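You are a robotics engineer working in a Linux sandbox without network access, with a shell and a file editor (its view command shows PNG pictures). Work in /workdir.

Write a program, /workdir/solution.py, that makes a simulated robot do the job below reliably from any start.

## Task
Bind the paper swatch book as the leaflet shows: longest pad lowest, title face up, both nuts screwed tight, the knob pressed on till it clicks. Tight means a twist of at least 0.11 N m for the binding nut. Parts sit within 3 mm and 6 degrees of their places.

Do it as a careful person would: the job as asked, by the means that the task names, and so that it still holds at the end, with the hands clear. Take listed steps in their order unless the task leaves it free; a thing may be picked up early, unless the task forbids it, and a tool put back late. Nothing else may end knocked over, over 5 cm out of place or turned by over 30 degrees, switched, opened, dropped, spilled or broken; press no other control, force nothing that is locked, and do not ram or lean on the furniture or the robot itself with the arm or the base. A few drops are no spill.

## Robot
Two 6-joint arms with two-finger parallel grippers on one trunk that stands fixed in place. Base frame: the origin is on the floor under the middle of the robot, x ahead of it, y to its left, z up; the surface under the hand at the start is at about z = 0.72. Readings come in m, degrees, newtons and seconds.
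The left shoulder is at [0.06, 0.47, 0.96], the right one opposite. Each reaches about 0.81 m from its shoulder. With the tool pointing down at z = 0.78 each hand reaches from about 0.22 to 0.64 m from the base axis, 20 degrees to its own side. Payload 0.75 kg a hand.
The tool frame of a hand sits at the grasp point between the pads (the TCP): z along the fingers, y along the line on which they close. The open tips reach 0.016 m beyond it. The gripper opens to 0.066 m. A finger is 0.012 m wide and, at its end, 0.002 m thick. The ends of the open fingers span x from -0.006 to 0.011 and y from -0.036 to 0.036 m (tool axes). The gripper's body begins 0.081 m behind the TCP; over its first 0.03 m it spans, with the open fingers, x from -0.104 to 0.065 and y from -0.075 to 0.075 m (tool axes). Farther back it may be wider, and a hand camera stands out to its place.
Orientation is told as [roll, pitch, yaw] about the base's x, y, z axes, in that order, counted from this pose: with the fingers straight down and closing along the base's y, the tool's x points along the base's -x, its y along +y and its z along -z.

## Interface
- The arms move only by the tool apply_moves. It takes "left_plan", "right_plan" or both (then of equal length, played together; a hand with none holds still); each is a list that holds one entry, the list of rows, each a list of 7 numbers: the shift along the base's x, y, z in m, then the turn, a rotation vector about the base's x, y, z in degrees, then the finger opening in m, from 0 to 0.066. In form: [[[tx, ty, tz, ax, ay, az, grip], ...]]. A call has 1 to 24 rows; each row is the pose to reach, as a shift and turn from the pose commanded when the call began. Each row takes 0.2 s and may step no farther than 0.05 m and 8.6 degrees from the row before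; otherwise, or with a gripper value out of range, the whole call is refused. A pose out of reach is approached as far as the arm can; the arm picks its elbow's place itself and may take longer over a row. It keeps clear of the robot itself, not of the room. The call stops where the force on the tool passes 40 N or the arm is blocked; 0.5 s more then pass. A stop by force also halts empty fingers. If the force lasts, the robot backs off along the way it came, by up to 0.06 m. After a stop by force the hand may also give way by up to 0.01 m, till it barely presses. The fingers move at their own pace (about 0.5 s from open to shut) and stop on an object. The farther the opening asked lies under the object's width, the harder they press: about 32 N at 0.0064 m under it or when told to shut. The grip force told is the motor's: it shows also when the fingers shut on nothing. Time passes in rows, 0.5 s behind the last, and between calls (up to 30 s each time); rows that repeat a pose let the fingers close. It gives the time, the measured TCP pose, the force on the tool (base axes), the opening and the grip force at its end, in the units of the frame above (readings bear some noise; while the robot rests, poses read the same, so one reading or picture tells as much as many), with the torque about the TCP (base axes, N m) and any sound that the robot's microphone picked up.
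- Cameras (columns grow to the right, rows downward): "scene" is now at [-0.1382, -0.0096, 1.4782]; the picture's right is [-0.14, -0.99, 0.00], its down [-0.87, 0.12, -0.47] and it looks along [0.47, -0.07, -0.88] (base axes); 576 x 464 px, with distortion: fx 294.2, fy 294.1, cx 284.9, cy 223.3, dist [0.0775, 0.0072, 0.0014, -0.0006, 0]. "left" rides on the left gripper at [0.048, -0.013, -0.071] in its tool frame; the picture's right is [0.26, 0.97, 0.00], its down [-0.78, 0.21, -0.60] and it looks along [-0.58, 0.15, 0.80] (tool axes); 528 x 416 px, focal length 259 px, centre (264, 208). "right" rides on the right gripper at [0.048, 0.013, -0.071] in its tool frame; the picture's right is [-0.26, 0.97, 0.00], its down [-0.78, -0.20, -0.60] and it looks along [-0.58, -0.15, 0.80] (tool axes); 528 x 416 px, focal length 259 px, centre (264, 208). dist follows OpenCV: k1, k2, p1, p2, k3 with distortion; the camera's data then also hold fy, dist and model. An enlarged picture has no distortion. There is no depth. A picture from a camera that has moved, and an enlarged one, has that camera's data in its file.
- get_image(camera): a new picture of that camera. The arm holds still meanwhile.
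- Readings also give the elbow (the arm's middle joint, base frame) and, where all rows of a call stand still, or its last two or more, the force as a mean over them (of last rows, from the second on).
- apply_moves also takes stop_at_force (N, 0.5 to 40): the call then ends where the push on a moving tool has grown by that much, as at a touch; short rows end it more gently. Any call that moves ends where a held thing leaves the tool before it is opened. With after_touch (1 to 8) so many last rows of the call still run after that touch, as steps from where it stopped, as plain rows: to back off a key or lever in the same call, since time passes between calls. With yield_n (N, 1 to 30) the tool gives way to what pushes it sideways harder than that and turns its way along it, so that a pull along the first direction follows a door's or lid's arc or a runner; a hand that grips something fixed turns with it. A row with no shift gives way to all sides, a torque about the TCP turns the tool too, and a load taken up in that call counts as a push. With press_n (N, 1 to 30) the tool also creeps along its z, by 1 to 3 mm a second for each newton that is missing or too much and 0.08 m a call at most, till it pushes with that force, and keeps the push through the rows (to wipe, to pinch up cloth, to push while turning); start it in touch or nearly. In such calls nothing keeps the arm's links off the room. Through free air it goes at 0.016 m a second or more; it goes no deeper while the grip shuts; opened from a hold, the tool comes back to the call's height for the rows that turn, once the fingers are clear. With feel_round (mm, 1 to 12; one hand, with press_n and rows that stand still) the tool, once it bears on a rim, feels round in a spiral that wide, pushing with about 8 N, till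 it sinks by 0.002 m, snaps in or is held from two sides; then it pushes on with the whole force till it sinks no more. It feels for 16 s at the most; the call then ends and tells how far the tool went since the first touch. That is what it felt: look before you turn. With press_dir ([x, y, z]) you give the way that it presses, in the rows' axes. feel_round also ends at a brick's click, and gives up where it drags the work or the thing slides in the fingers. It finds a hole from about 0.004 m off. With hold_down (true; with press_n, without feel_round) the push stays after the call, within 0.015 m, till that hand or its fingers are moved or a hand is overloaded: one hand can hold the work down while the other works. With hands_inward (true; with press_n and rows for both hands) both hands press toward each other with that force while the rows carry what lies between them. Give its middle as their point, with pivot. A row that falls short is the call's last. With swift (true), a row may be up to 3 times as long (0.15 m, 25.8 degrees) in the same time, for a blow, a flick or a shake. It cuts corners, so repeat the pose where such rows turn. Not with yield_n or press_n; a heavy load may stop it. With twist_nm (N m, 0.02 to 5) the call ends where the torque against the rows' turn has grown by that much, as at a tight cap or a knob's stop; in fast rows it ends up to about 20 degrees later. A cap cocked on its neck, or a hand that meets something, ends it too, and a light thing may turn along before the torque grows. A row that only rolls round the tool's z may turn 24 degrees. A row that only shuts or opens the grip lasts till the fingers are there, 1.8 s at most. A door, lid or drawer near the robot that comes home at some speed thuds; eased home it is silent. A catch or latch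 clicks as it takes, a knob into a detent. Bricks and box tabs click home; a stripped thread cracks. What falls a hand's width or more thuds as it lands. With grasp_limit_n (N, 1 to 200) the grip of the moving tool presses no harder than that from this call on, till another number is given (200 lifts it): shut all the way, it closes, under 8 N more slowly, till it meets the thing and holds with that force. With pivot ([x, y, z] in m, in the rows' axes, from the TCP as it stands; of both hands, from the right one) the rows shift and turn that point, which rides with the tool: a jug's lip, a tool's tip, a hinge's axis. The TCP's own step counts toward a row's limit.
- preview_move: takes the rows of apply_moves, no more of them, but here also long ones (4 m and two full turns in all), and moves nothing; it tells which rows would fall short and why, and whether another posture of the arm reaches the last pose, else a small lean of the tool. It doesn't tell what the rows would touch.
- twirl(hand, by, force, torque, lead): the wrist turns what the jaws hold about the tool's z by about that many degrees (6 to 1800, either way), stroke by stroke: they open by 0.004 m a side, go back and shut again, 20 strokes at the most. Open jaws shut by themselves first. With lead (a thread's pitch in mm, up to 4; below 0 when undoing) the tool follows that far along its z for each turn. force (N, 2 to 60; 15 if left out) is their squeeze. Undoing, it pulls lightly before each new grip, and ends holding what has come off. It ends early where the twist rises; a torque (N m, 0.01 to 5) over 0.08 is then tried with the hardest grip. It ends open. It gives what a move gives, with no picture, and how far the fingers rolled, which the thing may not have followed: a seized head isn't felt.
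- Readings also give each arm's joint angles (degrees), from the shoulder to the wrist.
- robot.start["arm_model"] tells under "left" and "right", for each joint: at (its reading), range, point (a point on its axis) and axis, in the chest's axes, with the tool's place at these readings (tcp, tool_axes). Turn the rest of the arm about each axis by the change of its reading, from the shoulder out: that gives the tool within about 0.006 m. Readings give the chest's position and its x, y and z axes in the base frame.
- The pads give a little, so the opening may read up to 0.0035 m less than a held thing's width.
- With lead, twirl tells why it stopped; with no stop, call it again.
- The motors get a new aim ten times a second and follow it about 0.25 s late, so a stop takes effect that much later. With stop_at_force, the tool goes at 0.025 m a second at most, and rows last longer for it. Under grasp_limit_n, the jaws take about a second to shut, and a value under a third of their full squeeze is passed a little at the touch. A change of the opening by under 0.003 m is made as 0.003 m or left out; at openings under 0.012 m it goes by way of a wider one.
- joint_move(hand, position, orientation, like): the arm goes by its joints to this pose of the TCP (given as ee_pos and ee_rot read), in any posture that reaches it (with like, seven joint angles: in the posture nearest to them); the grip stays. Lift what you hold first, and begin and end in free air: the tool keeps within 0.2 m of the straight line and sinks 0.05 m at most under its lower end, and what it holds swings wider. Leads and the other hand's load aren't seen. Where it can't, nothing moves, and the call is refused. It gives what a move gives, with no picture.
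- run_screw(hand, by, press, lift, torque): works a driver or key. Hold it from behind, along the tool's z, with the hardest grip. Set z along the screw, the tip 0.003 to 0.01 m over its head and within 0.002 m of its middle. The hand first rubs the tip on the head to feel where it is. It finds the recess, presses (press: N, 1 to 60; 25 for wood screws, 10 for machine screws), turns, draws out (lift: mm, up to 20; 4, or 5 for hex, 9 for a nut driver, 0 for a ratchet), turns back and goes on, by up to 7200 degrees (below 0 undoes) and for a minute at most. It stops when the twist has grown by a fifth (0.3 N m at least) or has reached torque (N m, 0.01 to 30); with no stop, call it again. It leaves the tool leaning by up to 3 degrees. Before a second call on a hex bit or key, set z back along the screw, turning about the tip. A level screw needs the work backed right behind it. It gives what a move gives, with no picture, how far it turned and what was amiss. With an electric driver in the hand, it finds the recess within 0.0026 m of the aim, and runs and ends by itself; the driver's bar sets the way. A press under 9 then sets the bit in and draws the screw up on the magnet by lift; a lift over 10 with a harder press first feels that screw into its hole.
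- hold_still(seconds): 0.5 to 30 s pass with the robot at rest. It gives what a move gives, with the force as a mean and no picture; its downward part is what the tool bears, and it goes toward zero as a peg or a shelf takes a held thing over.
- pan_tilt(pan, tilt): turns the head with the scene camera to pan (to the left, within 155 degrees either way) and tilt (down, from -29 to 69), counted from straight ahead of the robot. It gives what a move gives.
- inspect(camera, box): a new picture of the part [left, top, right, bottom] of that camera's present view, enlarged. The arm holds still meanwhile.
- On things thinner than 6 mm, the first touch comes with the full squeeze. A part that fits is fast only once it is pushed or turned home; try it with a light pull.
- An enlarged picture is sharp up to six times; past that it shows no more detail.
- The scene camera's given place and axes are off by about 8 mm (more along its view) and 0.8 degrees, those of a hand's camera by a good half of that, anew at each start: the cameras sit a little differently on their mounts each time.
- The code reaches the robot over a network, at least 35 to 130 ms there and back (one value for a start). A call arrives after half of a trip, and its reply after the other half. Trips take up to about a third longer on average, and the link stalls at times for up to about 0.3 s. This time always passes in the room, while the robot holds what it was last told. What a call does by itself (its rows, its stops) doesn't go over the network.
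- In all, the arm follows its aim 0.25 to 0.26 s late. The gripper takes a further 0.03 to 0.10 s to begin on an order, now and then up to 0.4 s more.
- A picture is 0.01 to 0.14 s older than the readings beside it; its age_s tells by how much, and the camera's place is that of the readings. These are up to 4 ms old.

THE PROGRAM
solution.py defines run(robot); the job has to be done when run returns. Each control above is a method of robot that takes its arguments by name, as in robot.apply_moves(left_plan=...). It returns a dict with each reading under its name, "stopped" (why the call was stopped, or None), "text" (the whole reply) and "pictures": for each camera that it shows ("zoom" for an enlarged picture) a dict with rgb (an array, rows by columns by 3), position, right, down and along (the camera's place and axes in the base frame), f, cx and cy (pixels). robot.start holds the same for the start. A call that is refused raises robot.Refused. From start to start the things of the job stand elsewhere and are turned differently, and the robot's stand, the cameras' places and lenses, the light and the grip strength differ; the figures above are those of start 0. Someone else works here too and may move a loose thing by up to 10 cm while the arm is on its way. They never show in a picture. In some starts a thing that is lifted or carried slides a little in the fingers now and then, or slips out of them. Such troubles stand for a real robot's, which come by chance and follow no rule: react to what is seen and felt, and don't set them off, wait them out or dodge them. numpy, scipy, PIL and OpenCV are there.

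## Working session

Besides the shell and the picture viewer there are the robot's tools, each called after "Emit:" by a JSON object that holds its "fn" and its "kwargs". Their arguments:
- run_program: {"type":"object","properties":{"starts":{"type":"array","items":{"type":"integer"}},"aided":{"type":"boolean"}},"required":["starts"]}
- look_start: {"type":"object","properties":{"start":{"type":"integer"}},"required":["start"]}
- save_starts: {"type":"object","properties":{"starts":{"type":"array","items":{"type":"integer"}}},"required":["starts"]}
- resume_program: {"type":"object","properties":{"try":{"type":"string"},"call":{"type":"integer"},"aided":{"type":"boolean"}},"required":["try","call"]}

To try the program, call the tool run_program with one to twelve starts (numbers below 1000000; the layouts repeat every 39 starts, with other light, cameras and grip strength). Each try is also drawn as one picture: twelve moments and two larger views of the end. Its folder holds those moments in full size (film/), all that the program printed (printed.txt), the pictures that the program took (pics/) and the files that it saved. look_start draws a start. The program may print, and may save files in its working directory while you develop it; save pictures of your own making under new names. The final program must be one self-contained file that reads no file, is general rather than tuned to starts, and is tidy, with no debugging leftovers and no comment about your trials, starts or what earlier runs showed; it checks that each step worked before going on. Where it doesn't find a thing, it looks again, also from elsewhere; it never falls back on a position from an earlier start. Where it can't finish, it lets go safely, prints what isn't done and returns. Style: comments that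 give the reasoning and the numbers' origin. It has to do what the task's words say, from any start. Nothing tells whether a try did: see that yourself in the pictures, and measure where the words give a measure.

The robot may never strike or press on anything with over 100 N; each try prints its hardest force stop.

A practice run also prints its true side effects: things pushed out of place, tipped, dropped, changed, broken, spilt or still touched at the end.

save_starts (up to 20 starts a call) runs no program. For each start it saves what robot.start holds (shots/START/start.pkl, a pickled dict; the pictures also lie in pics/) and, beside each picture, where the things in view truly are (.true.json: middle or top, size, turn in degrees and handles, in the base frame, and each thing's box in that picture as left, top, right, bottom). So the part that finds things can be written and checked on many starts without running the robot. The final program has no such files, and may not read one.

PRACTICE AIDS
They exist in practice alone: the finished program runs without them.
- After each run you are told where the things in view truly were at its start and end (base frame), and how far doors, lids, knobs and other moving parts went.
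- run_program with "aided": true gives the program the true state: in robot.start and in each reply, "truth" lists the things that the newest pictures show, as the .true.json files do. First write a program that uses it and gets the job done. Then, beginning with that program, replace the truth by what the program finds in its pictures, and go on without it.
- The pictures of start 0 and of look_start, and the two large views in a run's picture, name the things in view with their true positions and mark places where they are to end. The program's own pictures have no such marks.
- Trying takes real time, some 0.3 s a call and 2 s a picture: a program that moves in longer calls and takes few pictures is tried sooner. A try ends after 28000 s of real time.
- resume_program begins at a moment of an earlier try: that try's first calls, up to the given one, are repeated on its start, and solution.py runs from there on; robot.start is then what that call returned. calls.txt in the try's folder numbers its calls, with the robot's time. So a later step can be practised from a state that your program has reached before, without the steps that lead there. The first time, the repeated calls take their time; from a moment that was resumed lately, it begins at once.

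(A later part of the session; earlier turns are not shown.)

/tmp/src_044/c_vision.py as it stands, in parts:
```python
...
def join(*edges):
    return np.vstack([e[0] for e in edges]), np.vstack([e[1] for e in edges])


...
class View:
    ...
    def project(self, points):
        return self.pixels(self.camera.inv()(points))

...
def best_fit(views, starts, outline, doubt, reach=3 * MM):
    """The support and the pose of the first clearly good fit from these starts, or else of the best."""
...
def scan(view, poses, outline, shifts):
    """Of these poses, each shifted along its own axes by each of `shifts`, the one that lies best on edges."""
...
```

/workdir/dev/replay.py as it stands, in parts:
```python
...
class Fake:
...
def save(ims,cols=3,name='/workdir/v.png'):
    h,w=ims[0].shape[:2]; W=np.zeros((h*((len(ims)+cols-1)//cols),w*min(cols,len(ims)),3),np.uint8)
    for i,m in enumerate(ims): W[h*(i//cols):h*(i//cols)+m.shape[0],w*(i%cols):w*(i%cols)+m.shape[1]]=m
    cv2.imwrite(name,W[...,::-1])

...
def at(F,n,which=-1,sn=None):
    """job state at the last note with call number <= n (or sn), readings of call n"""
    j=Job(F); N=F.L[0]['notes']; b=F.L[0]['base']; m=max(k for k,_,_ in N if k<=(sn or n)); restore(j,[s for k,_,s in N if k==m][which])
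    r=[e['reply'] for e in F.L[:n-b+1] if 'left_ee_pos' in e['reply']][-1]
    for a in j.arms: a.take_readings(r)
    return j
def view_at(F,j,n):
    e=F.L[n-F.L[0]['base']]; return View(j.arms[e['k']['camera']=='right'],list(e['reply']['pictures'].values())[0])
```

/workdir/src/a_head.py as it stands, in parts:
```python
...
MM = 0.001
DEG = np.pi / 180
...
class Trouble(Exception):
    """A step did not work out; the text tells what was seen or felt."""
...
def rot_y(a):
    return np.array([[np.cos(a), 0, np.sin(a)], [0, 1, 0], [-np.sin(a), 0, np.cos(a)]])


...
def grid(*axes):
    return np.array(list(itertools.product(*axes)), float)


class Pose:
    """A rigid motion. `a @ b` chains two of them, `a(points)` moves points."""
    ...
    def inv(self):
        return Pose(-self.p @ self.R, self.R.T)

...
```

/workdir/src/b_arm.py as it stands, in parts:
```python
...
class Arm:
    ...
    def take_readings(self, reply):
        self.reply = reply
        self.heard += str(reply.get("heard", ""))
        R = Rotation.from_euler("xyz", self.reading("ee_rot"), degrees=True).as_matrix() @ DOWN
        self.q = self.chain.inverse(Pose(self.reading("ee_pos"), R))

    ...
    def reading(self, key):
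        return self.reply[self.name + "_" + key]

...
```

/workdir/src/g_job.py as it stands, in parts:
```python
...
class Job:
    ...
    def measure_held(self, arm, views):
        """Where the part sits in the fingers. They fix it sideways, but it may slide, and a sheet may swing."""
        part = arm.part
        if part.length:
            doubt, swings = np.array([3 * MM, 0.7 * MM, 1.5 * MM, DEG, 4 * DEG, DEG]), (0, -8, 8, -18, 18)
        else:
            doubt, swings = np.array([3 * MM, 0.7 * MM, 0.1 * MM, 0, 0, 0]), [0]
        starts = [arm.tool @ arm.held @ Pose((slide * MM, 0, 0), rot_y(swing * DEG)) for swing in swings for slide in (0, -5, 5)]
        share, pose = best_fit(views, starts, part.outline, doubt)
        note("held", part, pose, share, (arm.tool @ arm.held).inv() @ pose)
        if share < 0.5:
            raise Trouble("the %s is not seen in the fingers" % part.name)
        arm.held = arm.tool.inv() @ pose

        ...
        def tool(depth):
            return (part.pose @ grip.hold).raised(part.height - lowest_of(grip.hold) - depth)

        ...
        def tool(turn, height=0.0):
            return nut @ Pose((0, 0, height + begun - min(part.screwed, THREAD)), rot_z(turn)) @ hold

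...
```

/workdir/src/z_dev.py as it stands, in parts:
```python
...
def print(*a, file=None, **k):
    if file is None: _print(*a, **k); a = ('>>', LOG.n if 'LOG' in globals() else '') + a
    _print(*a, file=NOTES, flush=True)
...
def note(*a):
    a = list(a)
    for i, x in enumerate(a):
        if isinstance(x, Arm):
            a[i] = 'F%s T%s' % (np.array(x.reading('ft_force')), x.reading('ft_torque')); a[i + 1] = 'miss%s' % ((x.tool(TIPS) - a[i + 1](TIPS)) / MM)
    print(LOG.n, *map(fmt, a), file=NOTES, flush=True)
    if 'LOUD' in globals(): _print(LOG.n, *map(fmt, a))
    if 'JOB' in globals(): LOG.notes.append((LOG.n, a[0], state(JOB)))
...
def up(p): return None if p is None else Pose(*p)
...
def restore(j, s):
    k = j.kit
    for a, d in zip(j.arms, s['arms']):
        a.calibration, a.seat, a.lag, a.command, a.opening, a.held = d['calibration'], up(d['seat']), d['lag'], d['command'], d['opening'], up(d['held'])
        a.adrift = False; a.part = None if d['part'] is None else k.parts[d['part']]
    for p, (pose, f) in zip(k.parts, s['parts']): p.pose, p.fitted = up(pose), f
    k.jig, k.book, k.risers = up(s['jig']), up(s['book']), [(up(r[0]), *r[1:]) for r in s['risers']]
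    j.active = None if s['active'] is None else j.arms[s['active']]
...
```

```bash
cd /workdir; sed -n 250,500p src/g_job.py
```

```text
            return is_in()

        felt = False
        line_up(lambda tool: self.travel(arm, tool))
        if not part.length:
            # Pictures tell a round part's height badly, so its foot first feels for the tip, beside the bore.
            arm.settle(tool_for(top + 6 * MM, 0, 5 * MM), 1.3 * MM)
            arm.touch_down(tool_for(top + MM, 0, 5 * MM))
            note("felt", part, (place() - top * UP) / MM, arm.reading("ft_force"))
            error, felt = top - height(), True               # which of the two is off, it cannot tell
            arm.held, kit.book = arm.tool.inv() @ (arm.tool @ arm.held).raised(error / 2), kit.book.raised(-error / 2)
            arm.straight(tool_for(top + 11 * MM, 0, 5 * MM))
            line_up(arm.straight)
        for attempt, offset in enumerate(PECKS):
            if attempt and (attempt % 3 == 0 or not part.length):
                line_up(arm.straight)
            entered = enters(offset)
            note("entered", part, entered, (place() - top * UP) / MM, arm.reading("ft_force"))
            if entered:
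                break
            arm.straight(tool_for(top + 11 * MM))
        else:
            raise Trouble("the %s does not go on" % part.name)
        if not part.length:
            arm.push((3, 0))
            note("down", part, (place() - top * UP) / MM, arm.reading("ft_force"))
            return
        # The fingertips end on the sheet below. Where the sheet stops sooner, mostly on the posts' shoulder,
        # it is raised and tried again. Heights are good to 4 mm, but near that shoulder less has to do.
        lowest, offsets = max(-lowest_of(arm.held.inv()), 0), iter(PECKS[:8])
        down, offset = lowest + np.clip((top - SHOULDER - lowest) / 2, 1.5 * MM, 4 * MM), next(offsets)
        while offset is not None and height() > lowest + MM:
            before = height()
            arm.straight(tool_for(max(before - 8 * MM, lowest - 2 * MM), *offset))
            if height() < down:
                break
            if height() > before - 2 * MM:
                note("caught", part, (place() - top * UP) / MM, lowest - top, arm.reading("ft_force"))
                offset = next(offsets, None)
                if offset is not None:
                    arm.straight(tool_for(min(before + 4 * MM, top - 3 * MM), *offset))
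        if not is_in():
            raise Trouble("the %s has come off the posts" % part.name)
        note("down", part, place() / MM, lowest, arm.reading("ft_force"))

    def check_seated(self, arm, part):
        """A sheet must lie flat on the one below. One view tells that only roughly; in doubt, more will."""
        view, seat = arm.look(), self.kit.book @ self.kit.seat(part)
        outline = top_outline(part.length, part.height)
        part.pose = fit([view], seat, outline, doubt_of(MM, 2 * MM, 1.5 * DEG, 2 * DEG), 2 * MM)
        note("seated", part, support([view], part.pose, outline)[0], seat.inv() @ part.pose)
        if support([view], part.pose, outline)[0] < 0.5 or not self.kit.is_on(part):
            raise Lost("the %s does not seem to lie flat in its place" % part.name)

    def locate_nut(self, arm, part, tools):
        """A nut on its post, seen from these poses of the hand that is to turn it: where the lines of sight meet."""
        expected, sights = (self.kit.book @ self.kit.seat(part)).raised(max(THREAD - part.screwed, 0)), []
        for tool in tools:
            self.travel(arm, tool)
            view = arm.look(expected.p, 2.5)
            start = scan(view, [expected], nut_outline, square(9 * MM, 0.5 * MM) @ view.camera.R.T @ expected.R)
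            share, pose = best_fit([view], [start], nut_outline, doubt_of(2 * MM, 2 * MM), MM)
            note("sight", share, expected.inv() @ pose)
            if share > 0.55:
                along = unit(pose.p - view.camera.p)
                sights.append((np.eye(3) - 0.99 * np.outer(along, along), pose.p))
        if len(sights) < 2:
            self.measure_book(view, part)                    # only a bare post shows that the nut has gone
            raise Lost("the %s is not on its post" % part.name)
        nut = Pose(np.linalg.solve(sum(across for across, _ in sights), sum(across @ p for across, p in sights)), expected.R)
        note("nut", arm.name, expected.inv() @ nut)
        return nut

    def screw(self, part):
        """Run a nut down its post stroke by stroke, and on till the fingers slip round it.

        The twist at which the full grip slips is tight, and yet spares the thread.
        """
        arm, hold, start, end = Planner(self.kit, self.arms, part).strokes()
        middle, opening, begun = (start + end) / 2, part.width + 7 * MM, min(part.screwed, THREAD)

        def tool(turn, height=0.0):
            return nut @ Pose((0, 0, height + begun - min(part.screwed, THREAD)), rot_z(turn)) @ hold

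        def swing(to):
            nonlocal turn
            turns, turn = np.linspace(turn, to, 2 + int(abs(to - turn) / (7.6 * DEG))), to
            arm.follow([tool(each) for each in turns])

        def stroke(start, end, grip=True):
            """Swing back, grip and turn; gives the torque about the post at the end."""
            nonlocal squeeze
            swing(start)
            if abs(arm.miss(tool(start))[2]) > 2.5 * MM:
                arm.straight(tool(start))
            if grip and abs(arm.fingers(0) - part.width + MM) > 2 * MM:
                raise Trouble("the fingers miss the %s on its post" % part.name)
            swing(end)
            torque = (arm.reading("ft_torque") + np.cross(arm.tool.p - nut.p, arm.reading("ft_force")))[2]
            note("stroke", int((start - end) / DEG), grip, "%.2f %.2f" % (torque, arm.reading("ft_torque")[2]), arm.miss(tool(end)) / MM, arm.reading("finger_force"))
            if grip:
                squeeze = arm.reading("finger_force")
                part.screwed += PITCH * (start - end) / (2 * np.pi)
                arm.fingers(opening)
            return torque

        self.use(arm)
        arm.fingers(part.width + 20 * MM)
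        nut, turn, squeeze = (self.kit.book @ self.kit.seat(part)).raised(THREAD - begun), middle, 0
        nut = self.locate_nut(arm, part, [tool(each, 20 * MM) for each in (start, end, middle)])
        arm.fingers(opening)
        arm.settle(tool(middle, 14 * MM), 1.3 * MM)
        arm.straight(tool(middle))
        while part.screwed < THREAD - PITCH / 4:
            stroke(start, end)
        # Halfway round, the fingers close across the arm, where it gives way easily: both then press alike.
        # The torque reading holds the joints' friction and scatters by 0.03 N m, so means are compared.
        last = min(middle + 35 * DEG, start), max(middle - 25 * DEG, end)
        twist = 0
        for _ in range(3):
            stroke(start, end)
            twist = max(twist, np.mean([stroke(*last) - stroke(*last, grip=False) for _ in range(4)]))
            note("twist", "%.3f" % twist)
            if twist > 1.1 * TIGHT:
                break
        arm.straight(arm.tool.raised(HOVER))
        if twist < 0.03:
            raise Trouble("the %s still turns freely" % part.name)
        print("The %s is down. Twist: %.2f N m by the motors, %.2f N m by the grip." % (part.name, twist, SLIP * squeeze))
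        if max(twist, SLIP * squeeze) < TIGHT:
            self.doubts.append("the %s may not be tight enough" % part.name)

    def press_home(self, part):
        """Push the knob on with the fingertips, harder and harder till it clicks."""
        planner = Planner(self.kit, self.arms, part)
        part.pose = self.kit.book @ self.kit.seat(part).raised(1.5 * MM)      # it rests that high before the click
        grip = min((planner.grip(arm, part.pose, hand_pose((0, 0, part.height), 0, 0)) for arm in self.arms), key=first)
        arm, part.pose = grip.arm, grip.pose
        self.use(arm)
        arm.fingers(part.width + 14 * MM)
        self.travel(arm, (part.pose @ grip.hold).raised(15 * MM))
        self.confirm(arm, part, 5 * MM)
        arm.fingers(6 * MM)                                  # a little apart, they keep it upright
        arm.settle((part.pose @ grip.hold).raised(5 * MM), 0.9 * MM)
        arm.touch_down(part.pose @ grip.hold)
        arm.push(range(4, 40, 4), self.clicked)              # the robot stops at 40 N
        note("push", arm.miss(part.pose @ grip.hold) / MM, arm.reading("ft_force"))
        arm.straight(arm.tool.raised(HOVER))
        if not self.clicked():
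            raise Trouble("the knob did not click")

    def clicked(self):
        return any(word in arm.heard for arm in self.arms for word in ("snap", "click"))

    def bring(self, part):
        """Carry a part onto its posts or pin, or to a spot from which that can be done."""
        take, give, last = Planner(self.kit, self.arms, part).plan()
        note("plan", part, take, give)
        self.take(part, take)
        if not last:
            return self.lay_down(take.arm, give)
        take.arm.heard, part.screwed = "", 0.0
        self.thread(take.arm, give)
        self.let_go(take.arm, min(give.opening, WIDTH + 9 * MM))
        if part.length:
            self.check_seated(take.arm, part)
        part.set_on = True

    def mount(self, part):
        """Bring one part to its seat and make it fast, going on from what is seen whenever a step fails."""
        around, failed = None, False
        for _ in range(12):
            try:
                if failed:
                    self.free_hand()
                    failed = False
                if not part.pose:
                    self.search(part, around)
                if not part.set_on:
                    self.bring(part)
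                if part.set_on:
                    if not part.length:
                        (self.press_home if part is self.kit.knob else self.screw)(part)
                    part.fitted = True
                    note("fitted", part)
                    return
            except Trouble as trouble:
                print("%s; trying again" % trouble)
                failed = True
                if isinstance(trouble, Lost):
                    around, part.pose, part.set_on = part.pose(part.middle), None, False
        raise Impasse("the %s could not be fitted" % part.name)

    def free_hand(self):
        """Lay down what the working hand holds, or draw it out of whatever it is at."""
        arm = self.active
        if arm and arm.part:
            self.lay_down(arm, Planner(self.kit, self.arms, arm.part).aside(arm))
        elif arm:
            if not arm.opening:
                arm.fingers(min(arm.reading("grip_width") + 8 * MM, OPEN))
            arm.straight(arm.tool.raised(HOVER))

    def give_up(self):
        """Leave the hand empty and clear. A load for which no spot works out is set down where it is."""
        with suppress(Trouble):
            self.free_hand()
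        arm = self.active
        if arm and arm.part:
            with suppress(Trouble):
                room = self.kit.terrain(without=arm.part).room((arm.tool @ arm.held)(arm.part.underside), 0)
                arm.straight(arm.tool.raised(-room))
            if arm.part:
                self.let_go(arm, min(arm.part.width + 8 * MM, OPEN))

    def run(self):
        try:
            self.survey()
            for part in self.kit.parts:
                if not part.pose:                            # found now, it will not be run into
                    with suppress(Trouble, Impasse):
                        self.search(part, None)
            for part in self.kit.parts:
                self.mount(part)
        except (Trouble, Impasse) as trouble:
            print("Stopped: %s." % trouble)
            with suppress(Trouble):
                self.give_up()
        with suppress(Trouble):
            self.use(None)
        left = self.doubts + ["the %s is not fitted" % part.name for part in self.kit.parts if not part.fitted]
        print("Not done: %s." % ", ".join(left) if left else "The swatch book is bound.")


def run(robot):
    Job(robot).run()
```

```bash
cd /workdir; cat dev/replay.py; ls runs | grep ^047; for r in $(ls runs | grep ^047); do echo $r; grep -E "held (knob|first|second)" runs/$r/notes.txt | awk '{print $1,$3,$10,$11,$12,$13,$14,$15}' | tr '\n' ';'; echo; done
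```

```text
import pickle,sys,glob,time
for f in sorted(glob.glob('/workdir/src/[a-y]_*.py')): exec(compile(open(f).read(),f,'exec'))
np.set_printoptions(precision=2,suppress=True,linewidth=200)
class Fake:
    class Refused(Exception): pass
    def __init__(s,d,pics=True):
        d=glob.glob('/workdir/runs/'+d+'*')[0] if not d.startswith('/') else d
        s.L=pickle.load(open(d+'/log.pkl','rb')); s.i=0
        for e in s.L if pics else s.L[:1]:
            for p in e['reply'].get('pictures',{}).values(): p['rgb']=np.ascontiguousarray(cv2.imdecode(p['rgb'],1)[...,::-1 if s.L[0].get('jpg') else 1])
        s.start=s.L[0]['reply']
    def __getattr__(s,fn):
        def call(**k):
            s.i+=1; e=s.L[s.i]; assert e['fn']==fn,(s.i,e['fn'],fn)
            if 'refused' in e: raise s.Refused(e['refused'])
            return e['reply']
        return call
def views_of(F,arms,upto=10**9):
    V=[]
    for i,e in enumerate(F.L[1:upto],1):
        r=e['reply']
        if 'left_ee_pos' in r:
            for a in arms.values(): a.take_readings(r)
        if e['fn'] in('get_image','inspect'):
            v=View(arms[e['k']['camera']],list(r['pictures'].values())[0]); v.n=i; v.truth=r.get('truth'); V.append(v)
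    return V
def truth_of(F,upto=45):
    T={}
    for e in F.L[:upto]:
        for t in e['reply'].get('truth',[]): T[(t['name'],tuple(t['centre']))]=t
    return list(T.values())
def overlay(v,items,s=1):
    im=cv2.resize(v.rgb,None,fx=s,fy=s,interpolation=cv2.INTER_CUBIC)
    for pose,ol in items:
        P,px,n,real=v.edges(pose,ol,.5*MM)
        if not len(P): continue
        ok=real&(np.abs(misses(v,pose,P,px,n))<.9)
        for u,k in zip(v.project(pose(P)),ok): cv2.circle(im,(int((u[0]*s-.5)*16),int((u[1]*s-.5)*16)),14,(0,255,0) if k else (255,0,255),-1,cv2.LINE_AA,4)
    return im
def save(ims,cols=3,name='/workdir/v.png'):
    h,w=ims[0].shape[:2]; W=np.zeros((h*((len(ims)+cols-1)//cols),w*min(cols,len(ims)),3),np.uint8)
    for i,m in enumerate(ims): W[h*(i//cols):h*(i//cols)+m.shape[0],w*(i%cols):w*(i%cols)+m.shape[1]]=m
    cv2.imwrite(name,W[...,::-1])

_z=open('/workdir/src/z_dev.py').read()
exec(_z[_z.index('def fmt'):_z.index('def note')]); exec(_z[_z.index('def pk'):_z.index('_init = ')])
def note(*a): print(*map(fmt,[x for x in a if not isinstance(x,Arm)]))
def at(F,n,which=-1,sn=None):
    """job state at the last note with call number <= n (or sn), readings of call n"""
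    j=Job(F); N=F.L[0]['notes']; b=F.L[0]['base']; m=max(k for k,_,_ in N if k<=(sn or n)); restore(j,[s for k,_,s in N if k==m][which])
    r=[e['reply'] for e in F.L[:n-b+1] if 'left_ee_pos' in e['reply']][-1]
    for a in j.arms: a.take_readings(r)
    return j
def view_at(F,j,n):
    e=F.L[n-F.L[0]['base']]; return View(j.arms[e['k']['camera']=='right'],list(e['reply']['pictures'].values())[0])
047_start15
047_start18
047_start21
047_start22
047_start25
047_start28
047_start29
047_start30
047_start32
047_start34
047_start35
047_start38
047_start15
515 first [0.8 0.0 0.0|0.0 0.0 0.0] ;525 first [-0.1 0.1 0.0|0.0 0.0 0.0] ;677 second [0.4 0.1 0.1|0.0 -0.0 -0.0] ;685 second [0.0 -0.1 0.0|-0.0 -0.0 -0.0] ;893 knob [0.8 0.1 0.1|-0.0 0.0 0.0] ;902 knob [-0.1 -0.0 0.0|-0.0 -0.0 -0.0] ;
047_start18
580 first [-0.2 0.0 0.0|-0.0 -0.0 -0.0] ;588 first [-0.1 0.1 0.1|-0.0 -0.0 -0.0] ;601 first [0.0 -0.0 0.0|-0.0 -0.0 -0.0] ;618 first [0.0 0.0 0.0|-0.0 -0.0 -0.0] ;776 second [0.5 -0.3 0.0|0.0 -0.0 0.0] ;787 second [-0.1 0.1 0.0|-0.0 -0.0 0.0] ;917 knob [-0.7 0.2 0.1|0.0 -0.0 0.0] ;926 knob [-0.0 0.1 0.1|0.0 -0.0 0.0] ;
047_start21
515 first [1.1 -0.2 0.0|-0.0 -0.0 -0.0] ;523 first [0.0 -0.0 0.0|-0.0 -0.0 -0.0] ;723 second [-0.5 0.1 0.0|-0.0 -0.0 0.0] ;733 second [0.0 0.0 0.0|-0.0 -0.0 -0.0] ;867 knob [-0.0 0.3 0.0|-0.0 0.0 0.0] ;875 knob [-0.0 -0.0 0.0|0.0 0.0 0.0] ;
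047_start22
607 first [0.3 0.0 0.1|-0.0 -0.0 0.0] ;616 first [-0.0 0.1 0.1|0.0 -0.0 0.0] ;812 second [0.2 -0.1 0.0|-0.0 -0.0 -0.0] ;819 second [0.0 0.0 0.0|-0.0 -0.0 -0.0] ;943 knob [-0.3 0.2 -0.0|-0.0 -0.0 0.0] ;952 knob [-0.0 0.0 -0.0|-0.0 -0.0 -0.0] ;
047_start25
506 first [0.0 0.1 0.1|-0.0 -0.0 -0.0] ;516 first [-0.1 0.1 0.1|-0.0 -0.0 0.0] ;644 second [0.1 0.1 0.0|-0.0 -0.0 0.0] ;652 second [-0.0 0.1 0.1|-0.0 -0.0 0.0] ;782 knob [0.7 0.4 -0.0|-0.0 -0.0 0.0] ;792 knob [-0.0 0.0 0.0|0.0 -0.0 -0.0] ;
047_start28
550 first [0.2 -0.1 0.0|0.0 -0.0 -0.0] ;558 first [0.1 -0.1 0.0|0.0 0.0 -0.0] ;704 second [0.4 -0.0 0.0|-0.0 0.0 -0.0] ;716 second [0.0 -0.0 0.0|0.0 0.0 -0.0] ;839 knob [0.2 0.4 0.1|-0.0 -0.0 0.0] ;847 knob [-0.0 0.0 0.1|-0.0 -0.0 -0.0] ;
047_start29
564 first [0.0 0.0 -0.0|-0.0 -0.0 -0.0] ;572 first [-0.2 0.1 0.0|0.0 0.0 0.0] ;704 second [0.2 0.2 0.1|-0.0 -0.0 -0.0] ;713 second [0.3 0.0 0.1|0.0 -0.0 -0.0] ;833 knob [-0.1 0.3 0.0|-0.0 0.0 -0.0] ;840 knob [-0.1 0.0 0.1|0.0 0.0 -0.0] ;
047_start30
546 first [-0.3 0.0 0.1|-0.0 -0.0 -0.0] ;554 first [-0.0 0.0 0.1|-0.0 -0.0 0.0] ;679 second [-0.3 0.0 0.0|-0.0 -0.0 -0.0] ;687 second [-0.1 -0.0 0.0|-0.0 -0.0 -0.0] ;806 knob [1.2 0.3 0.0|-0.0 0.0 -0.0] ;819 knob [0.1 -0.1 -0.0|0.0 -0.0 0.0] ;
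047_start32
563 first [1.0 0.0 0.0|-0.0 -0.0 0.0] ;573 first [-0.0 0.0 0.0|-0.0 -0.0 0.0] ;587 first [0.0 0.0 0.1|-0.0 -0.0 0.0] ;765 second [-0.2 -0.1 0.0|0.0 -0.0 -0.0] ;772 second [0.1 0.1 0.0|0.0 -0.0 -0.0] ;951 knob [-0.4 0.2 0.0|-0.0 -0.0 -0.0] ;960 knob [0.1 -0.1 -0.0|0.0 -0.0 0.0] ;
047_start34
578 first [0.7 0.0 0.0|0.0 0.0 0.0] ;586 first [-0.0 0.1 0.1|0.0 0.0 0.0] ;747 second [-2.2 0.2 -0.0|-0.0 0.0 0.0] ;755 second [-0.2 0.0 0.0|0.0 0.0 0.0] ;887 knob [1.0 0.2 0.0|-0.0 0.0 0.0] ;896 knob [-0.0 -0.0 0.0|-0.0 -0.0 -0.0] ;
047_start35
526 first [1.0 0.2 0.1|-0.0 -0.0 -0.0] ;537 first [0.1 -0.2 0.0|-0.0 -0.0 0.0] ;666 second [1.2 0.2 0.1|0.0 -0.0 0.0] ;675 second [-0.1 -0.1 0.0|0.0 -0.0 0.0] ;828 knob [-0.4 0.1 -0.0|-0.0 -0.0 0.0] ;836 knob [-0.0 0.0 -0.0|-0.0 -0.0 0.0] ;
047_start38
468 first [0.2 0.2 0.1|-0.0 -0.0 0.0] ;475 first [0.0 0.0 0.0|-0.0 -0.0 0.0] ;603 second [-0.5 0.2 0.0|-0.0 -0.0 0.0] ;625 second [0.0 0.1 0.0|-0.0 0.0 -0.0] ;633 second [-0.0 0.1 0.0|-0.0 -0.0 0.0] ;646 second [-0.0 0.0 0.0|-0.0 -0.0 0.0] ;762 knob [-0.4 0.3 -0.0|-0.0 -0.0 0.0] ;769 knob [-0.1 0.5 -0.1|0.0 0.0 -0.0] ;778 knob [-1.5 1.7 0.0|-0.0 0.0 0.0] ;787 knob [2.2 -0.3 -0.0|-0.0 0.0 0.0] ;796 knob [-0.4 -1.8 -0.0|0.0 -0.0 0.0] ;807 knob [-0.0 -0.0 -0.0|-0.0 -0.0 0.0] ;
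```

```bash
cd /workdir; grep -E "knob" runs/047_start38/notes.txt | head -40; for r in $(ls runs | grep ^047); do grep -E "held (knob|first|second)" runs/$r/notes.txt | awk '{printf "%s:%s ", substr($3,1,1), $9}'; echo; done; cat > dev/t45.py <<'E'
exec(open('/workdir/dev/replay.py').read())
F=Fake('047_start38')
ims=[]
for n in (762,769,778,787,796,807):
    j=at(F,n); v=view_at(F,j,n); a=v.arm
    pose=a.tool@a.held
    c=np.int32(v.project(pose((0,0,.009)))); im=v.rgb
    crop=lambda im:cv2.resize(im[max(c[1]-100,0):c[1]+100,max(c[0]-100,0):c[0]+100],(400,400),interpolation=cv2.INTER_CUBIC)
    g=np.uint8(255*(v.rgb/255.)**0.6)
    ims+=[crop(g)]
    print(n,a.reading('grip_width'),v.rgb.shape,c)
save(ims,3)
E
python3 dev/t45.py
```

```text
750 plan knob r(483,-252,730 y-112|x2 h0 l20 lo6.5 o32 c0.0) r(317,-174,740 y-180|x2 h0 l20 lo6.5 o32 c0.0)
753 confirm knob [484.7 -250.6 730.3|-0.0 0.0 -112.5] 1.00
755 confirm knob [484.9 -250.6 730.0|-0.0 0.0 -112.5] 1.00
758 confirm knob [485.1 -250.7 730.1|-0.0 0.0 -112.5] 1.00
760 grip knob 16.3mm [-2.4 -0.0 2.8|-0.1 0.3 0.3]
762 held knob [339.7 -175.8 752.1|0.4 -0.1 -179.3] 1.00 [-0.4 0.3 -0.0|-0.0 -0.0 0.0]
762 book knob [465.8 -173.4 730.6|-0.0 -0.0 0.5] 1.00 1.00
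766 felt knob [-2.  4.1 -0.6] [3.6, -0.5, 11.8]
769 held knob [339.9 -176.0 750.0|0.5 0.1 -179.4] 0.56 [-0.1 0.5 -0.1|0.0 0.0 -0.0]
769 book knob [465.8 -173.4 730.4|-0.0 -0.0 0.5] 1.00 1.00
775 entered knob False [-1.9 -0.5 0.3] [-1.6, -1.6, 6.0]
778 held knob [340.8 -176.7 750.0|0.2 -0.4 -179.4] 0.50 [-1.5 1.7 0.0|-0.0 0.0 0.0]
778 book knob [465.6 -173.3 730.4|-0.0 -0.0 0.5] 1.00 1.00
784 entered knob False [-1.4 -1.7 0. ] [-1.8, -0.3, 6.4]
787 held knob [337.1 -175.9 750.8|0.4 -0.1 -179.2] 0.58 [2.2 -0.3 -0.0|-0.0 0.0 0.0]
787 book knob [465.5 -173.6 730.4|-0.0 -0.0 0.5] 1.00 1.00
793 entered knob False [-2.4 -1.4 0.2] [-3.2, -1.9, 4.2]
796 held knob [339.6 -172.9 749.8|0.2 -0.2 -179.2] 1.00 [-0.4 -1.8 -0.0|0.0 -0.0 0.0]
796 book knob [465.7 -173.3 730.4|-0.0 -0.0 0.5] 1.00 1.00
804 entered knob False [-1.5 -1.5 0. ] [1.2, -0.1, 6.5]
807 held knob [338.3 -173.8 750.3|0.1 -0.2 -179.2] 1.00 [-0.0 -0.0 -0.0|-0.0 -0.0 0.0]
807 book knob [465.2 -173.4 730.4|-0.0 -0.0 0.5] 1.00 1.00
811 entered knob True [-0.7 -0.5 -3.2] [1.0, 0.5, 1.8]
813 down knob [ 0.2 0.4 -5.2] [-3.4, -2.4, 2.2]
818 confirm knob [317.7 -174.7 738.8|0.0 -0.0 -179.5] 0.85
833 fitted knob
f:0.93 f:0.83 s:0.98 s:0.98 k:1.00 k:0.97 
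f:0.83 f:0.88 f:0.88 f:0.88 s:0.82 s:0.87 k:0.97 k:0.94 
f:0.97 f:0.97 s:0.88 s:0.85 k:0.95 k:0.95 
f:0.92 f:0.89 s:0.97 s:0.93 k:1.00 k:1.00 
f:0.85 f:0.77 s:0.95 s:0.85 k:0.95 k:1.00 
f:0.93 f:0.95 s:0.95 s:0.95 k:1.00 k:1.00 
f:0.95 f:0.91 s:0.51 s:0.81 k:0.85 k:1.00 
f:0.90 f:0.82 s:0.88 s:0.93 k:1.00 k:1.00 
f:0.90 f:0.90 f:0.87 s:0.95 s:0.93 k:0.86 k:0.95 
f:0.97 f:0.92 s:0.82 s:0.91 k:1.00 k:1.00 
f:0.74 f:0.84 s:0.89 s:0.92 k:1.00 k:1.00 
f:1.00 f:0.93 s:1.00 s:0.88 s:0.90 s:0.93 k:1.00 k:0.56 k:0.50 k:0.58 k:1.00 k:1.00 
762 0.0163 (416, 528, 3) [265 331]
769 0.0163 (416, 528, 3) [263 320]
778 0.0163 (416, 528, 3) [259 330]
787 0.0163 (416, 528, 3) [257 301]
796 0.0163 (416, 528, 3) [288 314]
807 0.0163 (416, 528, 3) [276 305]
```

View /workdir/v.png

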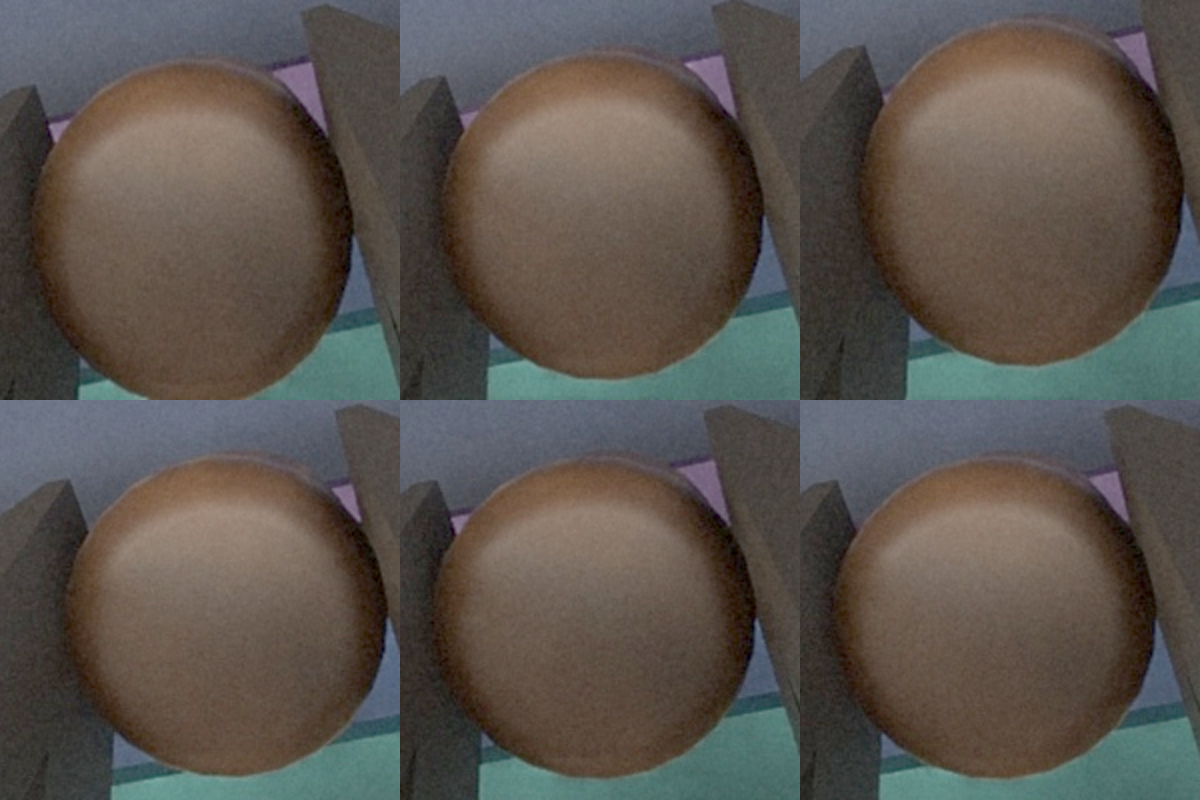

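```bash
cd /workdir; cat > dev/t45.py <<'E'
exec(open('/workdir/dev/replay.py').read())
import os
for d in sys.argv[1:]:
    F=Fake(d); N=F.L[0]['notes']; b=F.L[0]['base']; out=[]
    for i,(n,tag,s) in enumerate(N):
        if tag!='held': continue
        j=Job(F); restore(j,N[i-1][2])
        r=[e['reply'] for e in F.L[:n-b+1] if 'left_ee_pos' in e['reply']][-1]
        for a in j.arms: a.take_readings(r)
        k=s['arms'][s['active']]['part']; part=j.kit.parts[k]
        if part.length: continue
        v=view_at(F,j,n); a=v.arm
        held0=up(s['arms'][s['active']]['held'])
        exp=a.tool@held0
        doubt=np.array([3 * MM, 0.7 * MM, 0.1 * MM, 0, 0, 0])
        old=best_fit([v],[exp@Pose((sl*MM,0,0)) for sl in (0,-5,5)],part.outline,doubt)
        res=[]
        for off in ((0,0),(2,.7),(-2,-.7),(4,0),(-4,0)):
            e=exp@Pose((off[0]*MM,off[1]*MM,0))
            st=scan(v,[e],part.outline,MM*grid(np.arange(-7,7.1,.25),np.arange(-2,2.1,.25),[0]))
            res.append(best_fit([v],[st,e],part.outline,doubt,MM))
        dd=np.array([(exp.inv()@p).p/MM for _,p in res])
        out.append('%d %s %.2f>%.2f(%.2f) d%.1f,%.1f sp%.1f'%(n,part.name[0],old[0],res[0][0],min(r[0] for r in res),*dd[0][:2],np.ptp(dd[:,:2],axis=0).max()))
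    print(d,' | '.join(out))
E
python3 dev/t45.py $(ls runs | grep -E "^04[47]")
```

```text
044_start11 
044_start13 
044_start14 
044_start16 
044_start19 678 f 0.85>0.85(0.85) d-0.1,0.1 sp0.0 | 688 f 0.88>0.90(0.88) d-0.1,0.1 sp0.0 | 850 s 0.90>0.90(0.90) d-0.1,0.1 sp0.0 | 878 s 0.80>0.80(0.80) d1.3,0.4 sp0.0 | 889 s 0.76>0.76(0.76) d0.1,-0.1 sp0.0 | 1070 k 0.94>0.94(0.94) d0.1,0.2 sp0.0
044_start22 
044_start23 
044_start24 599 f 0.95>0.95(0.95) d1.3,-0.4 sp0.0 | 607 f 0.97>0.97(0.97) d-0.0,0.0 sp0.0 | 754 s 0.90>0.90(0.90) d0.0,-0.1 sp0.0 | 784 s 0.90>0.90(0.90) d-0.0,0.0 sp0.0 | 798 s 0.88>0.88(0.88) d-0.0,0.0 sp0.0 | 813 s 0.93>0.93(0.93) d-0.0,-0.0 sp0.0 | 992 k 0.97>0.97(0.97) d-0.8,0.1 sp0.0 | 999 k 0.97>0.97(0.97) d-0.1,0.1 sp0.0
044_start26 
044_start27 
044_start33 
044_start37 
047_start15 515 f 0.93>0.93(0.93) d0.8,0.0 sp0.0 | 525 f 0.83>0.83(0.83) d-0.1,0.1 sp0.0 | 677 s 0.95>0.95(0.95) d0.4,0.1 sp0.0 | 685 s 0.95>0.95(0.95) d0.0,-0.1 sp0.0 | 893 k 1.00>1.00(1.00) d0.8,0.1 sp0.0 | 902 k 0.97>0.97(0.97) d-0.1,-0.1 sp0.0
047_start18 580 f 0.83>0.83(0.83) d-0.2,0.0 sp0.0 | 588 f 0.88>0.88(0.88) d-0.1,0.0 sp0.0 | 601 f 0.88>0.88(0.88) d0.0,-0.0 sp0.0 | 618 f 0.88>0.88(0.88) d0.0,0.0 sp0.0 | 776 s 0.85>0.85(0.85) d0.5,-0.3 sp0.0 | 787 s 0.87>0.87(0.87) d-0.1,0.1 sp0.0 | 917 k 0.97>0.97(0.97) d-0.7,0.2 sp0.0 | 926 k 0.97>0.97(0.97) d-0.0,0.1 sp0.0
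047_start21 515 f 0.97>0.97(0.97) d1.1,-0.2 sp0.0 | 523 f 0.95>0.95(0.95) d0.0,-0.0 sp0.0 | 723 s 0.88>0.88(0.88) d-0.5,0.1 sp0.0 | 733 s 0.85>0.85(0.85) d0.0,0.0 sp0.0 | 867 k 0.95>0.95(0.95) d-0.0,0.3 sp0.0 | 875 k 0.95>0.95(0.95) d-0.0,-0.0 sp0.0
047_start22 607 f 0.92>0.92(0.92) d0.3,0.0 sp0.0 | 616 f 0.89>0.89(0.89) d-0.0,0.1 sp0.0 | 812 s 0.93>0.93(0.93) d0.2,-0.1 sp0.0 | 819 s 0.90>0.90(0.90) d0.0,0.0 sp0.0 | 943 k 1.00>1.00(1.00) d-0.3,0.2 sp0.0 | 952 k 0.96>0.96(0.96) d-0.0,0.0 sp0.0
047_start25 506 f 0.87>0.87(0.87) d0.0,0.2 sp0.0 | 516 f 0.74>0.74(0.74) d-0.1,0.1 sp0.0 | 644 s 0.95>0.95(0.95) d0.1,0.0 sp0.0 | 652 s 0.79>0.79(0.79) d-0.0,0.0 sp0.0 | 782 k 1.00>1.00(1.00) d0.7,0.4 sp0.0 | 792 k 1.00>1.00(1.00) d-0.0,0.0 sp0.0
047_start28 550 f 0.93>0.93(0.93) d0.2,-0.1 sp0.0 | 558 f 0.95>0.95(0.95) d0.1,-0.0 sp0.0 | 704 s 0.95>0.95(0.95) d0.4,-0.0 sp0.0 | 716 s 0.95>0.95(0.95) d0.0,-0.0 sp0.0 | 839 k 0.96>0.96(0.96) d0.2,0.4 sp0.0 | 847 k 1.00>1.00(1.00) d-0.0,0.1 sp0.0
047_start29 564 f 0.98>0.98(0.98) d0.1,0.0 sp0.0 | 572 f 0.91>0.91(0.91) d-0.2,0.1 sp0.0 | 704 s 0.62>0.55(0.52) d0.3,0.4 sp0.0 | 713 s 0.86>0.83(0.83) d0.3,0.0 sp0.0 | 833 k 0.85>0.85(0.85) d-0.1,0.3 sp0.0 | 840 k 1.00>1.00(1.00) d-0.1,0.0 sp0.0
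047_start30 546 f 0.82>0.82(0.82) d-0.3,0.1 sp0.0 | 554 f 0.82>0.82(0.82) d-0.0,-0.0 sp0.0 | 679 s 0.90>0.90(0.90) d-0.3,-0.0 sp0.0 | 687 s 0.95>0.95(0.95) d-0.1,-0.0 sp0.0 | 806 k 1.00>1.00(1.00) d1.2,0.3 sp0.0 | 819 k 0.95>0.95(0.95) d0.1,-0.1 sp0.0
047_start32 563 f 0.92>0.92(0.92) d1.0,-0.0 sp0.0 | 573 f 0.92>0.92(0.92) d-0.0,0.0 sp0.0 | 587 f 0.87>0.87(0.87) d0.0,0.0 sp0.0 | 765 s 0.95>0.95(0.95) d-0.2,-0.1 sp0.0 | 772 s 0.93>0.93(0.93) d0.1,0.1 sp0.0 | 951 k 0.86>0.91(0.86) d-0.5,0.2 sp0.0 | 960 k 0.91>0.91(0.91) d0.1,-0.2 sp0.0
047_start34 578 f 0.97>0.97(0.97) d0.7,0.0 sp0.0 | 586 f 0.92>0.92(0.92) d-0.0,0.1 sp0.0 | 747 s 0.86>0.86(0.86) d-2.3,0.2 sp0.0 | 755 s 0.86>0.86(0.86) d-0.2,-0.0 sp0.0 | 887 k 1.00>1.00(1.00) d1.0,0.2 sp0.0 | 896 k 1.00>1.00(1.00) d-0.0,-0.0 sp0.0
047_start35 526 f 0.76>0.76(0.76) d1.0,0.2 sp0.0 | 537 f 0.84>0.84(0.84) d0.1,-0.2 sp0.0 | 666 s 0.89>0.89(0.89) d1.2,0.2 sp0.0 | 675 s 0.95>0.92(0.92) d-0.1,-0.1 sp0.0 | 828 k 1.00>1.00(1.00) d-0.4,0.1 sp0.0 | 836 k 1.00>1.00(1.00) d-0.0,0.0 sp0.0
047_start38 468 f 0.97>0.97(0.97) d0.2,0.2 sp0.0 | 475 f 0.93>0.93(0.93) d0.0,0.0 sp0.0 | 603 s 1.00>1.00(1.00) d-0.5,0.2 sp0.0 | 625 s 0.88>0.88(0.88) d0.0,0.1 sp0.0 | 633 s 0.88>0.85(0.85) d-0.0,0.1 sp0.0 | 646 s 0.95>0.90(0.90) d0.0,0.0 sp0.0 | 762 k 1.00>1.00(1.00) d-0.4,0.3 sp0.7 | 769 k 0.56>1.00(1.00) d0.1,-0.1 sp0.0 | 778 k 0.56>0.94(0.94) d0.3,-0.5 sp0.0 | 787 k 0.53>0.88(0.88) d1.8,-2.2 sp0.0 | 796 k 1.00>1.00(0.94) d-0.4,-1.9 sp0.1 | 807 k 1.00>1.00(1.00) d-0.0,-0.0 sp0.0
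```

```bash
cd /workdir; python3 - <<'E'
import re
p='src/g_job.py'; s=open(p).read()
old=s[s.index("        part = arm.part\n        if part.length:\n            doubt, swings"):s.index("        note(\"held\"")]
new='''        part, expected = arm.part, arm.tool @ arm.held
        if part.length:
            starts = [expected @ Pose((slide * MM, 0, 0), rot_y(swing * DEG))
                      for swing in (0, -8, 8, -18, 18) for slide in (0, -5, 5)]
            share, pose = best_fit(views, starts, part.outline, np.array([3 * MM, 0.7 * MM, 1.5 * MM, DEG, 4 * DEG, DEG]))
        else:
            # Only two short arcs of a round part show, and a wide search would take the edges behind for them.
            start = scan(views[0], [expected], part.outline, MM / 4 * grid(range(-28, 29), range(-8, 9), [0]))
            share, pose = best_fit(views, [start, expected], part.outline, np.array([3, 0.7, 0.1, 0, 0, 0]) * MM, MM)
'''
s=s.replace(old,new).replace('''        if share < 0.5:
            raise Trouble("the %s is not seen in the fingers"''','''        if share < 0.5:
            raise Trouble("the %s is not seen in the fingers"''')
open(p,'w').write(s)
E
for r in $(ls runs | grep ^044); do echo "== $r"; grep -vE "HEARD|^$" runs/$r/printed.txt | tail -4 | cut -c1-150; done
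```

```text
== 044_start11
the 142 mm pad is no longer between the fingers; trying again
Stopped: no way found to bring the 142 mm pad to its place.
Not done: the 142 mm pad is not fitted, the 134 mm pad is not fitted, the 126 mm pad is not fitted, the 118 mm pad is not fitted, the 110 mm pad is no
cpu 37
== 044_start13
the 102 mm pad is no longer between the fingers; trying again
Stopped: no way found to bring the 102 mm pad to its place.
Not done: the 102 mm pad is not fitted, the 94 mm pad is not fitted, the 86 mm pad is not fitted, the 78 mm pad is not fitted, the front cover is not 
cpu 57
== 044_start14
the 102 mm pad is no longer between the fingers; trying again
Stopped: no way found to bring the 102 mm pad to its place.
Not done: the 102 mm pad is not fitted, the 94 mm pad is not fitted, the 86 mm pad is not fitted, the 78 mm pad is not fitted, the front cover is not 
cpu 67
== 044_start16
the 102 mm pad is no longer between the fingers; trying again
Stopped: no way found to bring the 102 mm pad to its place.
Not done: the 102 mm pad is not fitted, the 94 mm pad is not fitted, the 86 mm pad is not fitted, the 78 mm pad is not fitted, the front cover is not 
cpu 59
== 044_start19
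the knob is no longer between the fingers; trying again
Stopped: the knob was not found.
Not done: the knob is not fitted.
cpu 194
== 044_start22
the 142 mm pad does not go on; trying again
Stopped: the 142 mm pad could not be fitted.
Not done: the 142 mm pad is not fitted, the 134 mm pad is not fitted, the 126 mm pad is not fitted, the 118 mm pad is not fitted, the 110 mm pad is no
cpu 93
== 044_start23
the place for the 134 mm pad is not seen; trying again
Stopped: the 134 mm pad could not be fitted.
Not done: the 134 mm pad is not fitted, the 126 mm pad is not fitted, the 118 mm pad is not fitted, the 110 mm pad is not fitted, the 102 mm pad is no
cpu 74
== 044_start24
the second nut is no longer between the fingers; trying again
The second nut is down. Twist: 0.10 N m by the motors, 0.15 N m by the grip.
The swatch book is bound.
cpu 166
== 044_start26
the 126 mm pad is no longer between the fingers; trying again
Stopped: no way found to bring the 126 mm pad to its place.
Not done: the 126 mm pad is not fitted, the 118 mm pad is not fitted, the 110 mm pad is not fitted, the 102 mm pad is not fitted, the 94 mm pad is not
cpu 46
== 044_start27
the 110 mm pad does not seem to lie flat in its place; trying again
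Stopped: no way found to bring the 110 mm pad to its place.
Not done: the 110 mm pad is not fitted, the 102 mm pad is not fitted, the 94 mm pad is not fitted, the 86 mm pad is not fitted, the 78 mm pad is not f
cpu 74
== 044_start33
the front cover is no longer between the fingers; trying again
Stopped: no way found to bring the front cover to its place.
Not done: the front cover is not fitted, the spine strip is not fitted, the first nut is not fitted, the second nut is not fitted, the knob is not fit
cpu 83
== 044_start37
the 126 mm pad is no longer between the fingers; trying again
Stopped: no way found to bring the 126 mm pad to its place.
Not done: the 126 mm pad is not fitted, the 118 mm pad is not fitted, the 110 mm pad is not fitted, the 102 mm pad is not fitted, the 94 mm pad is not
cpu 52
```

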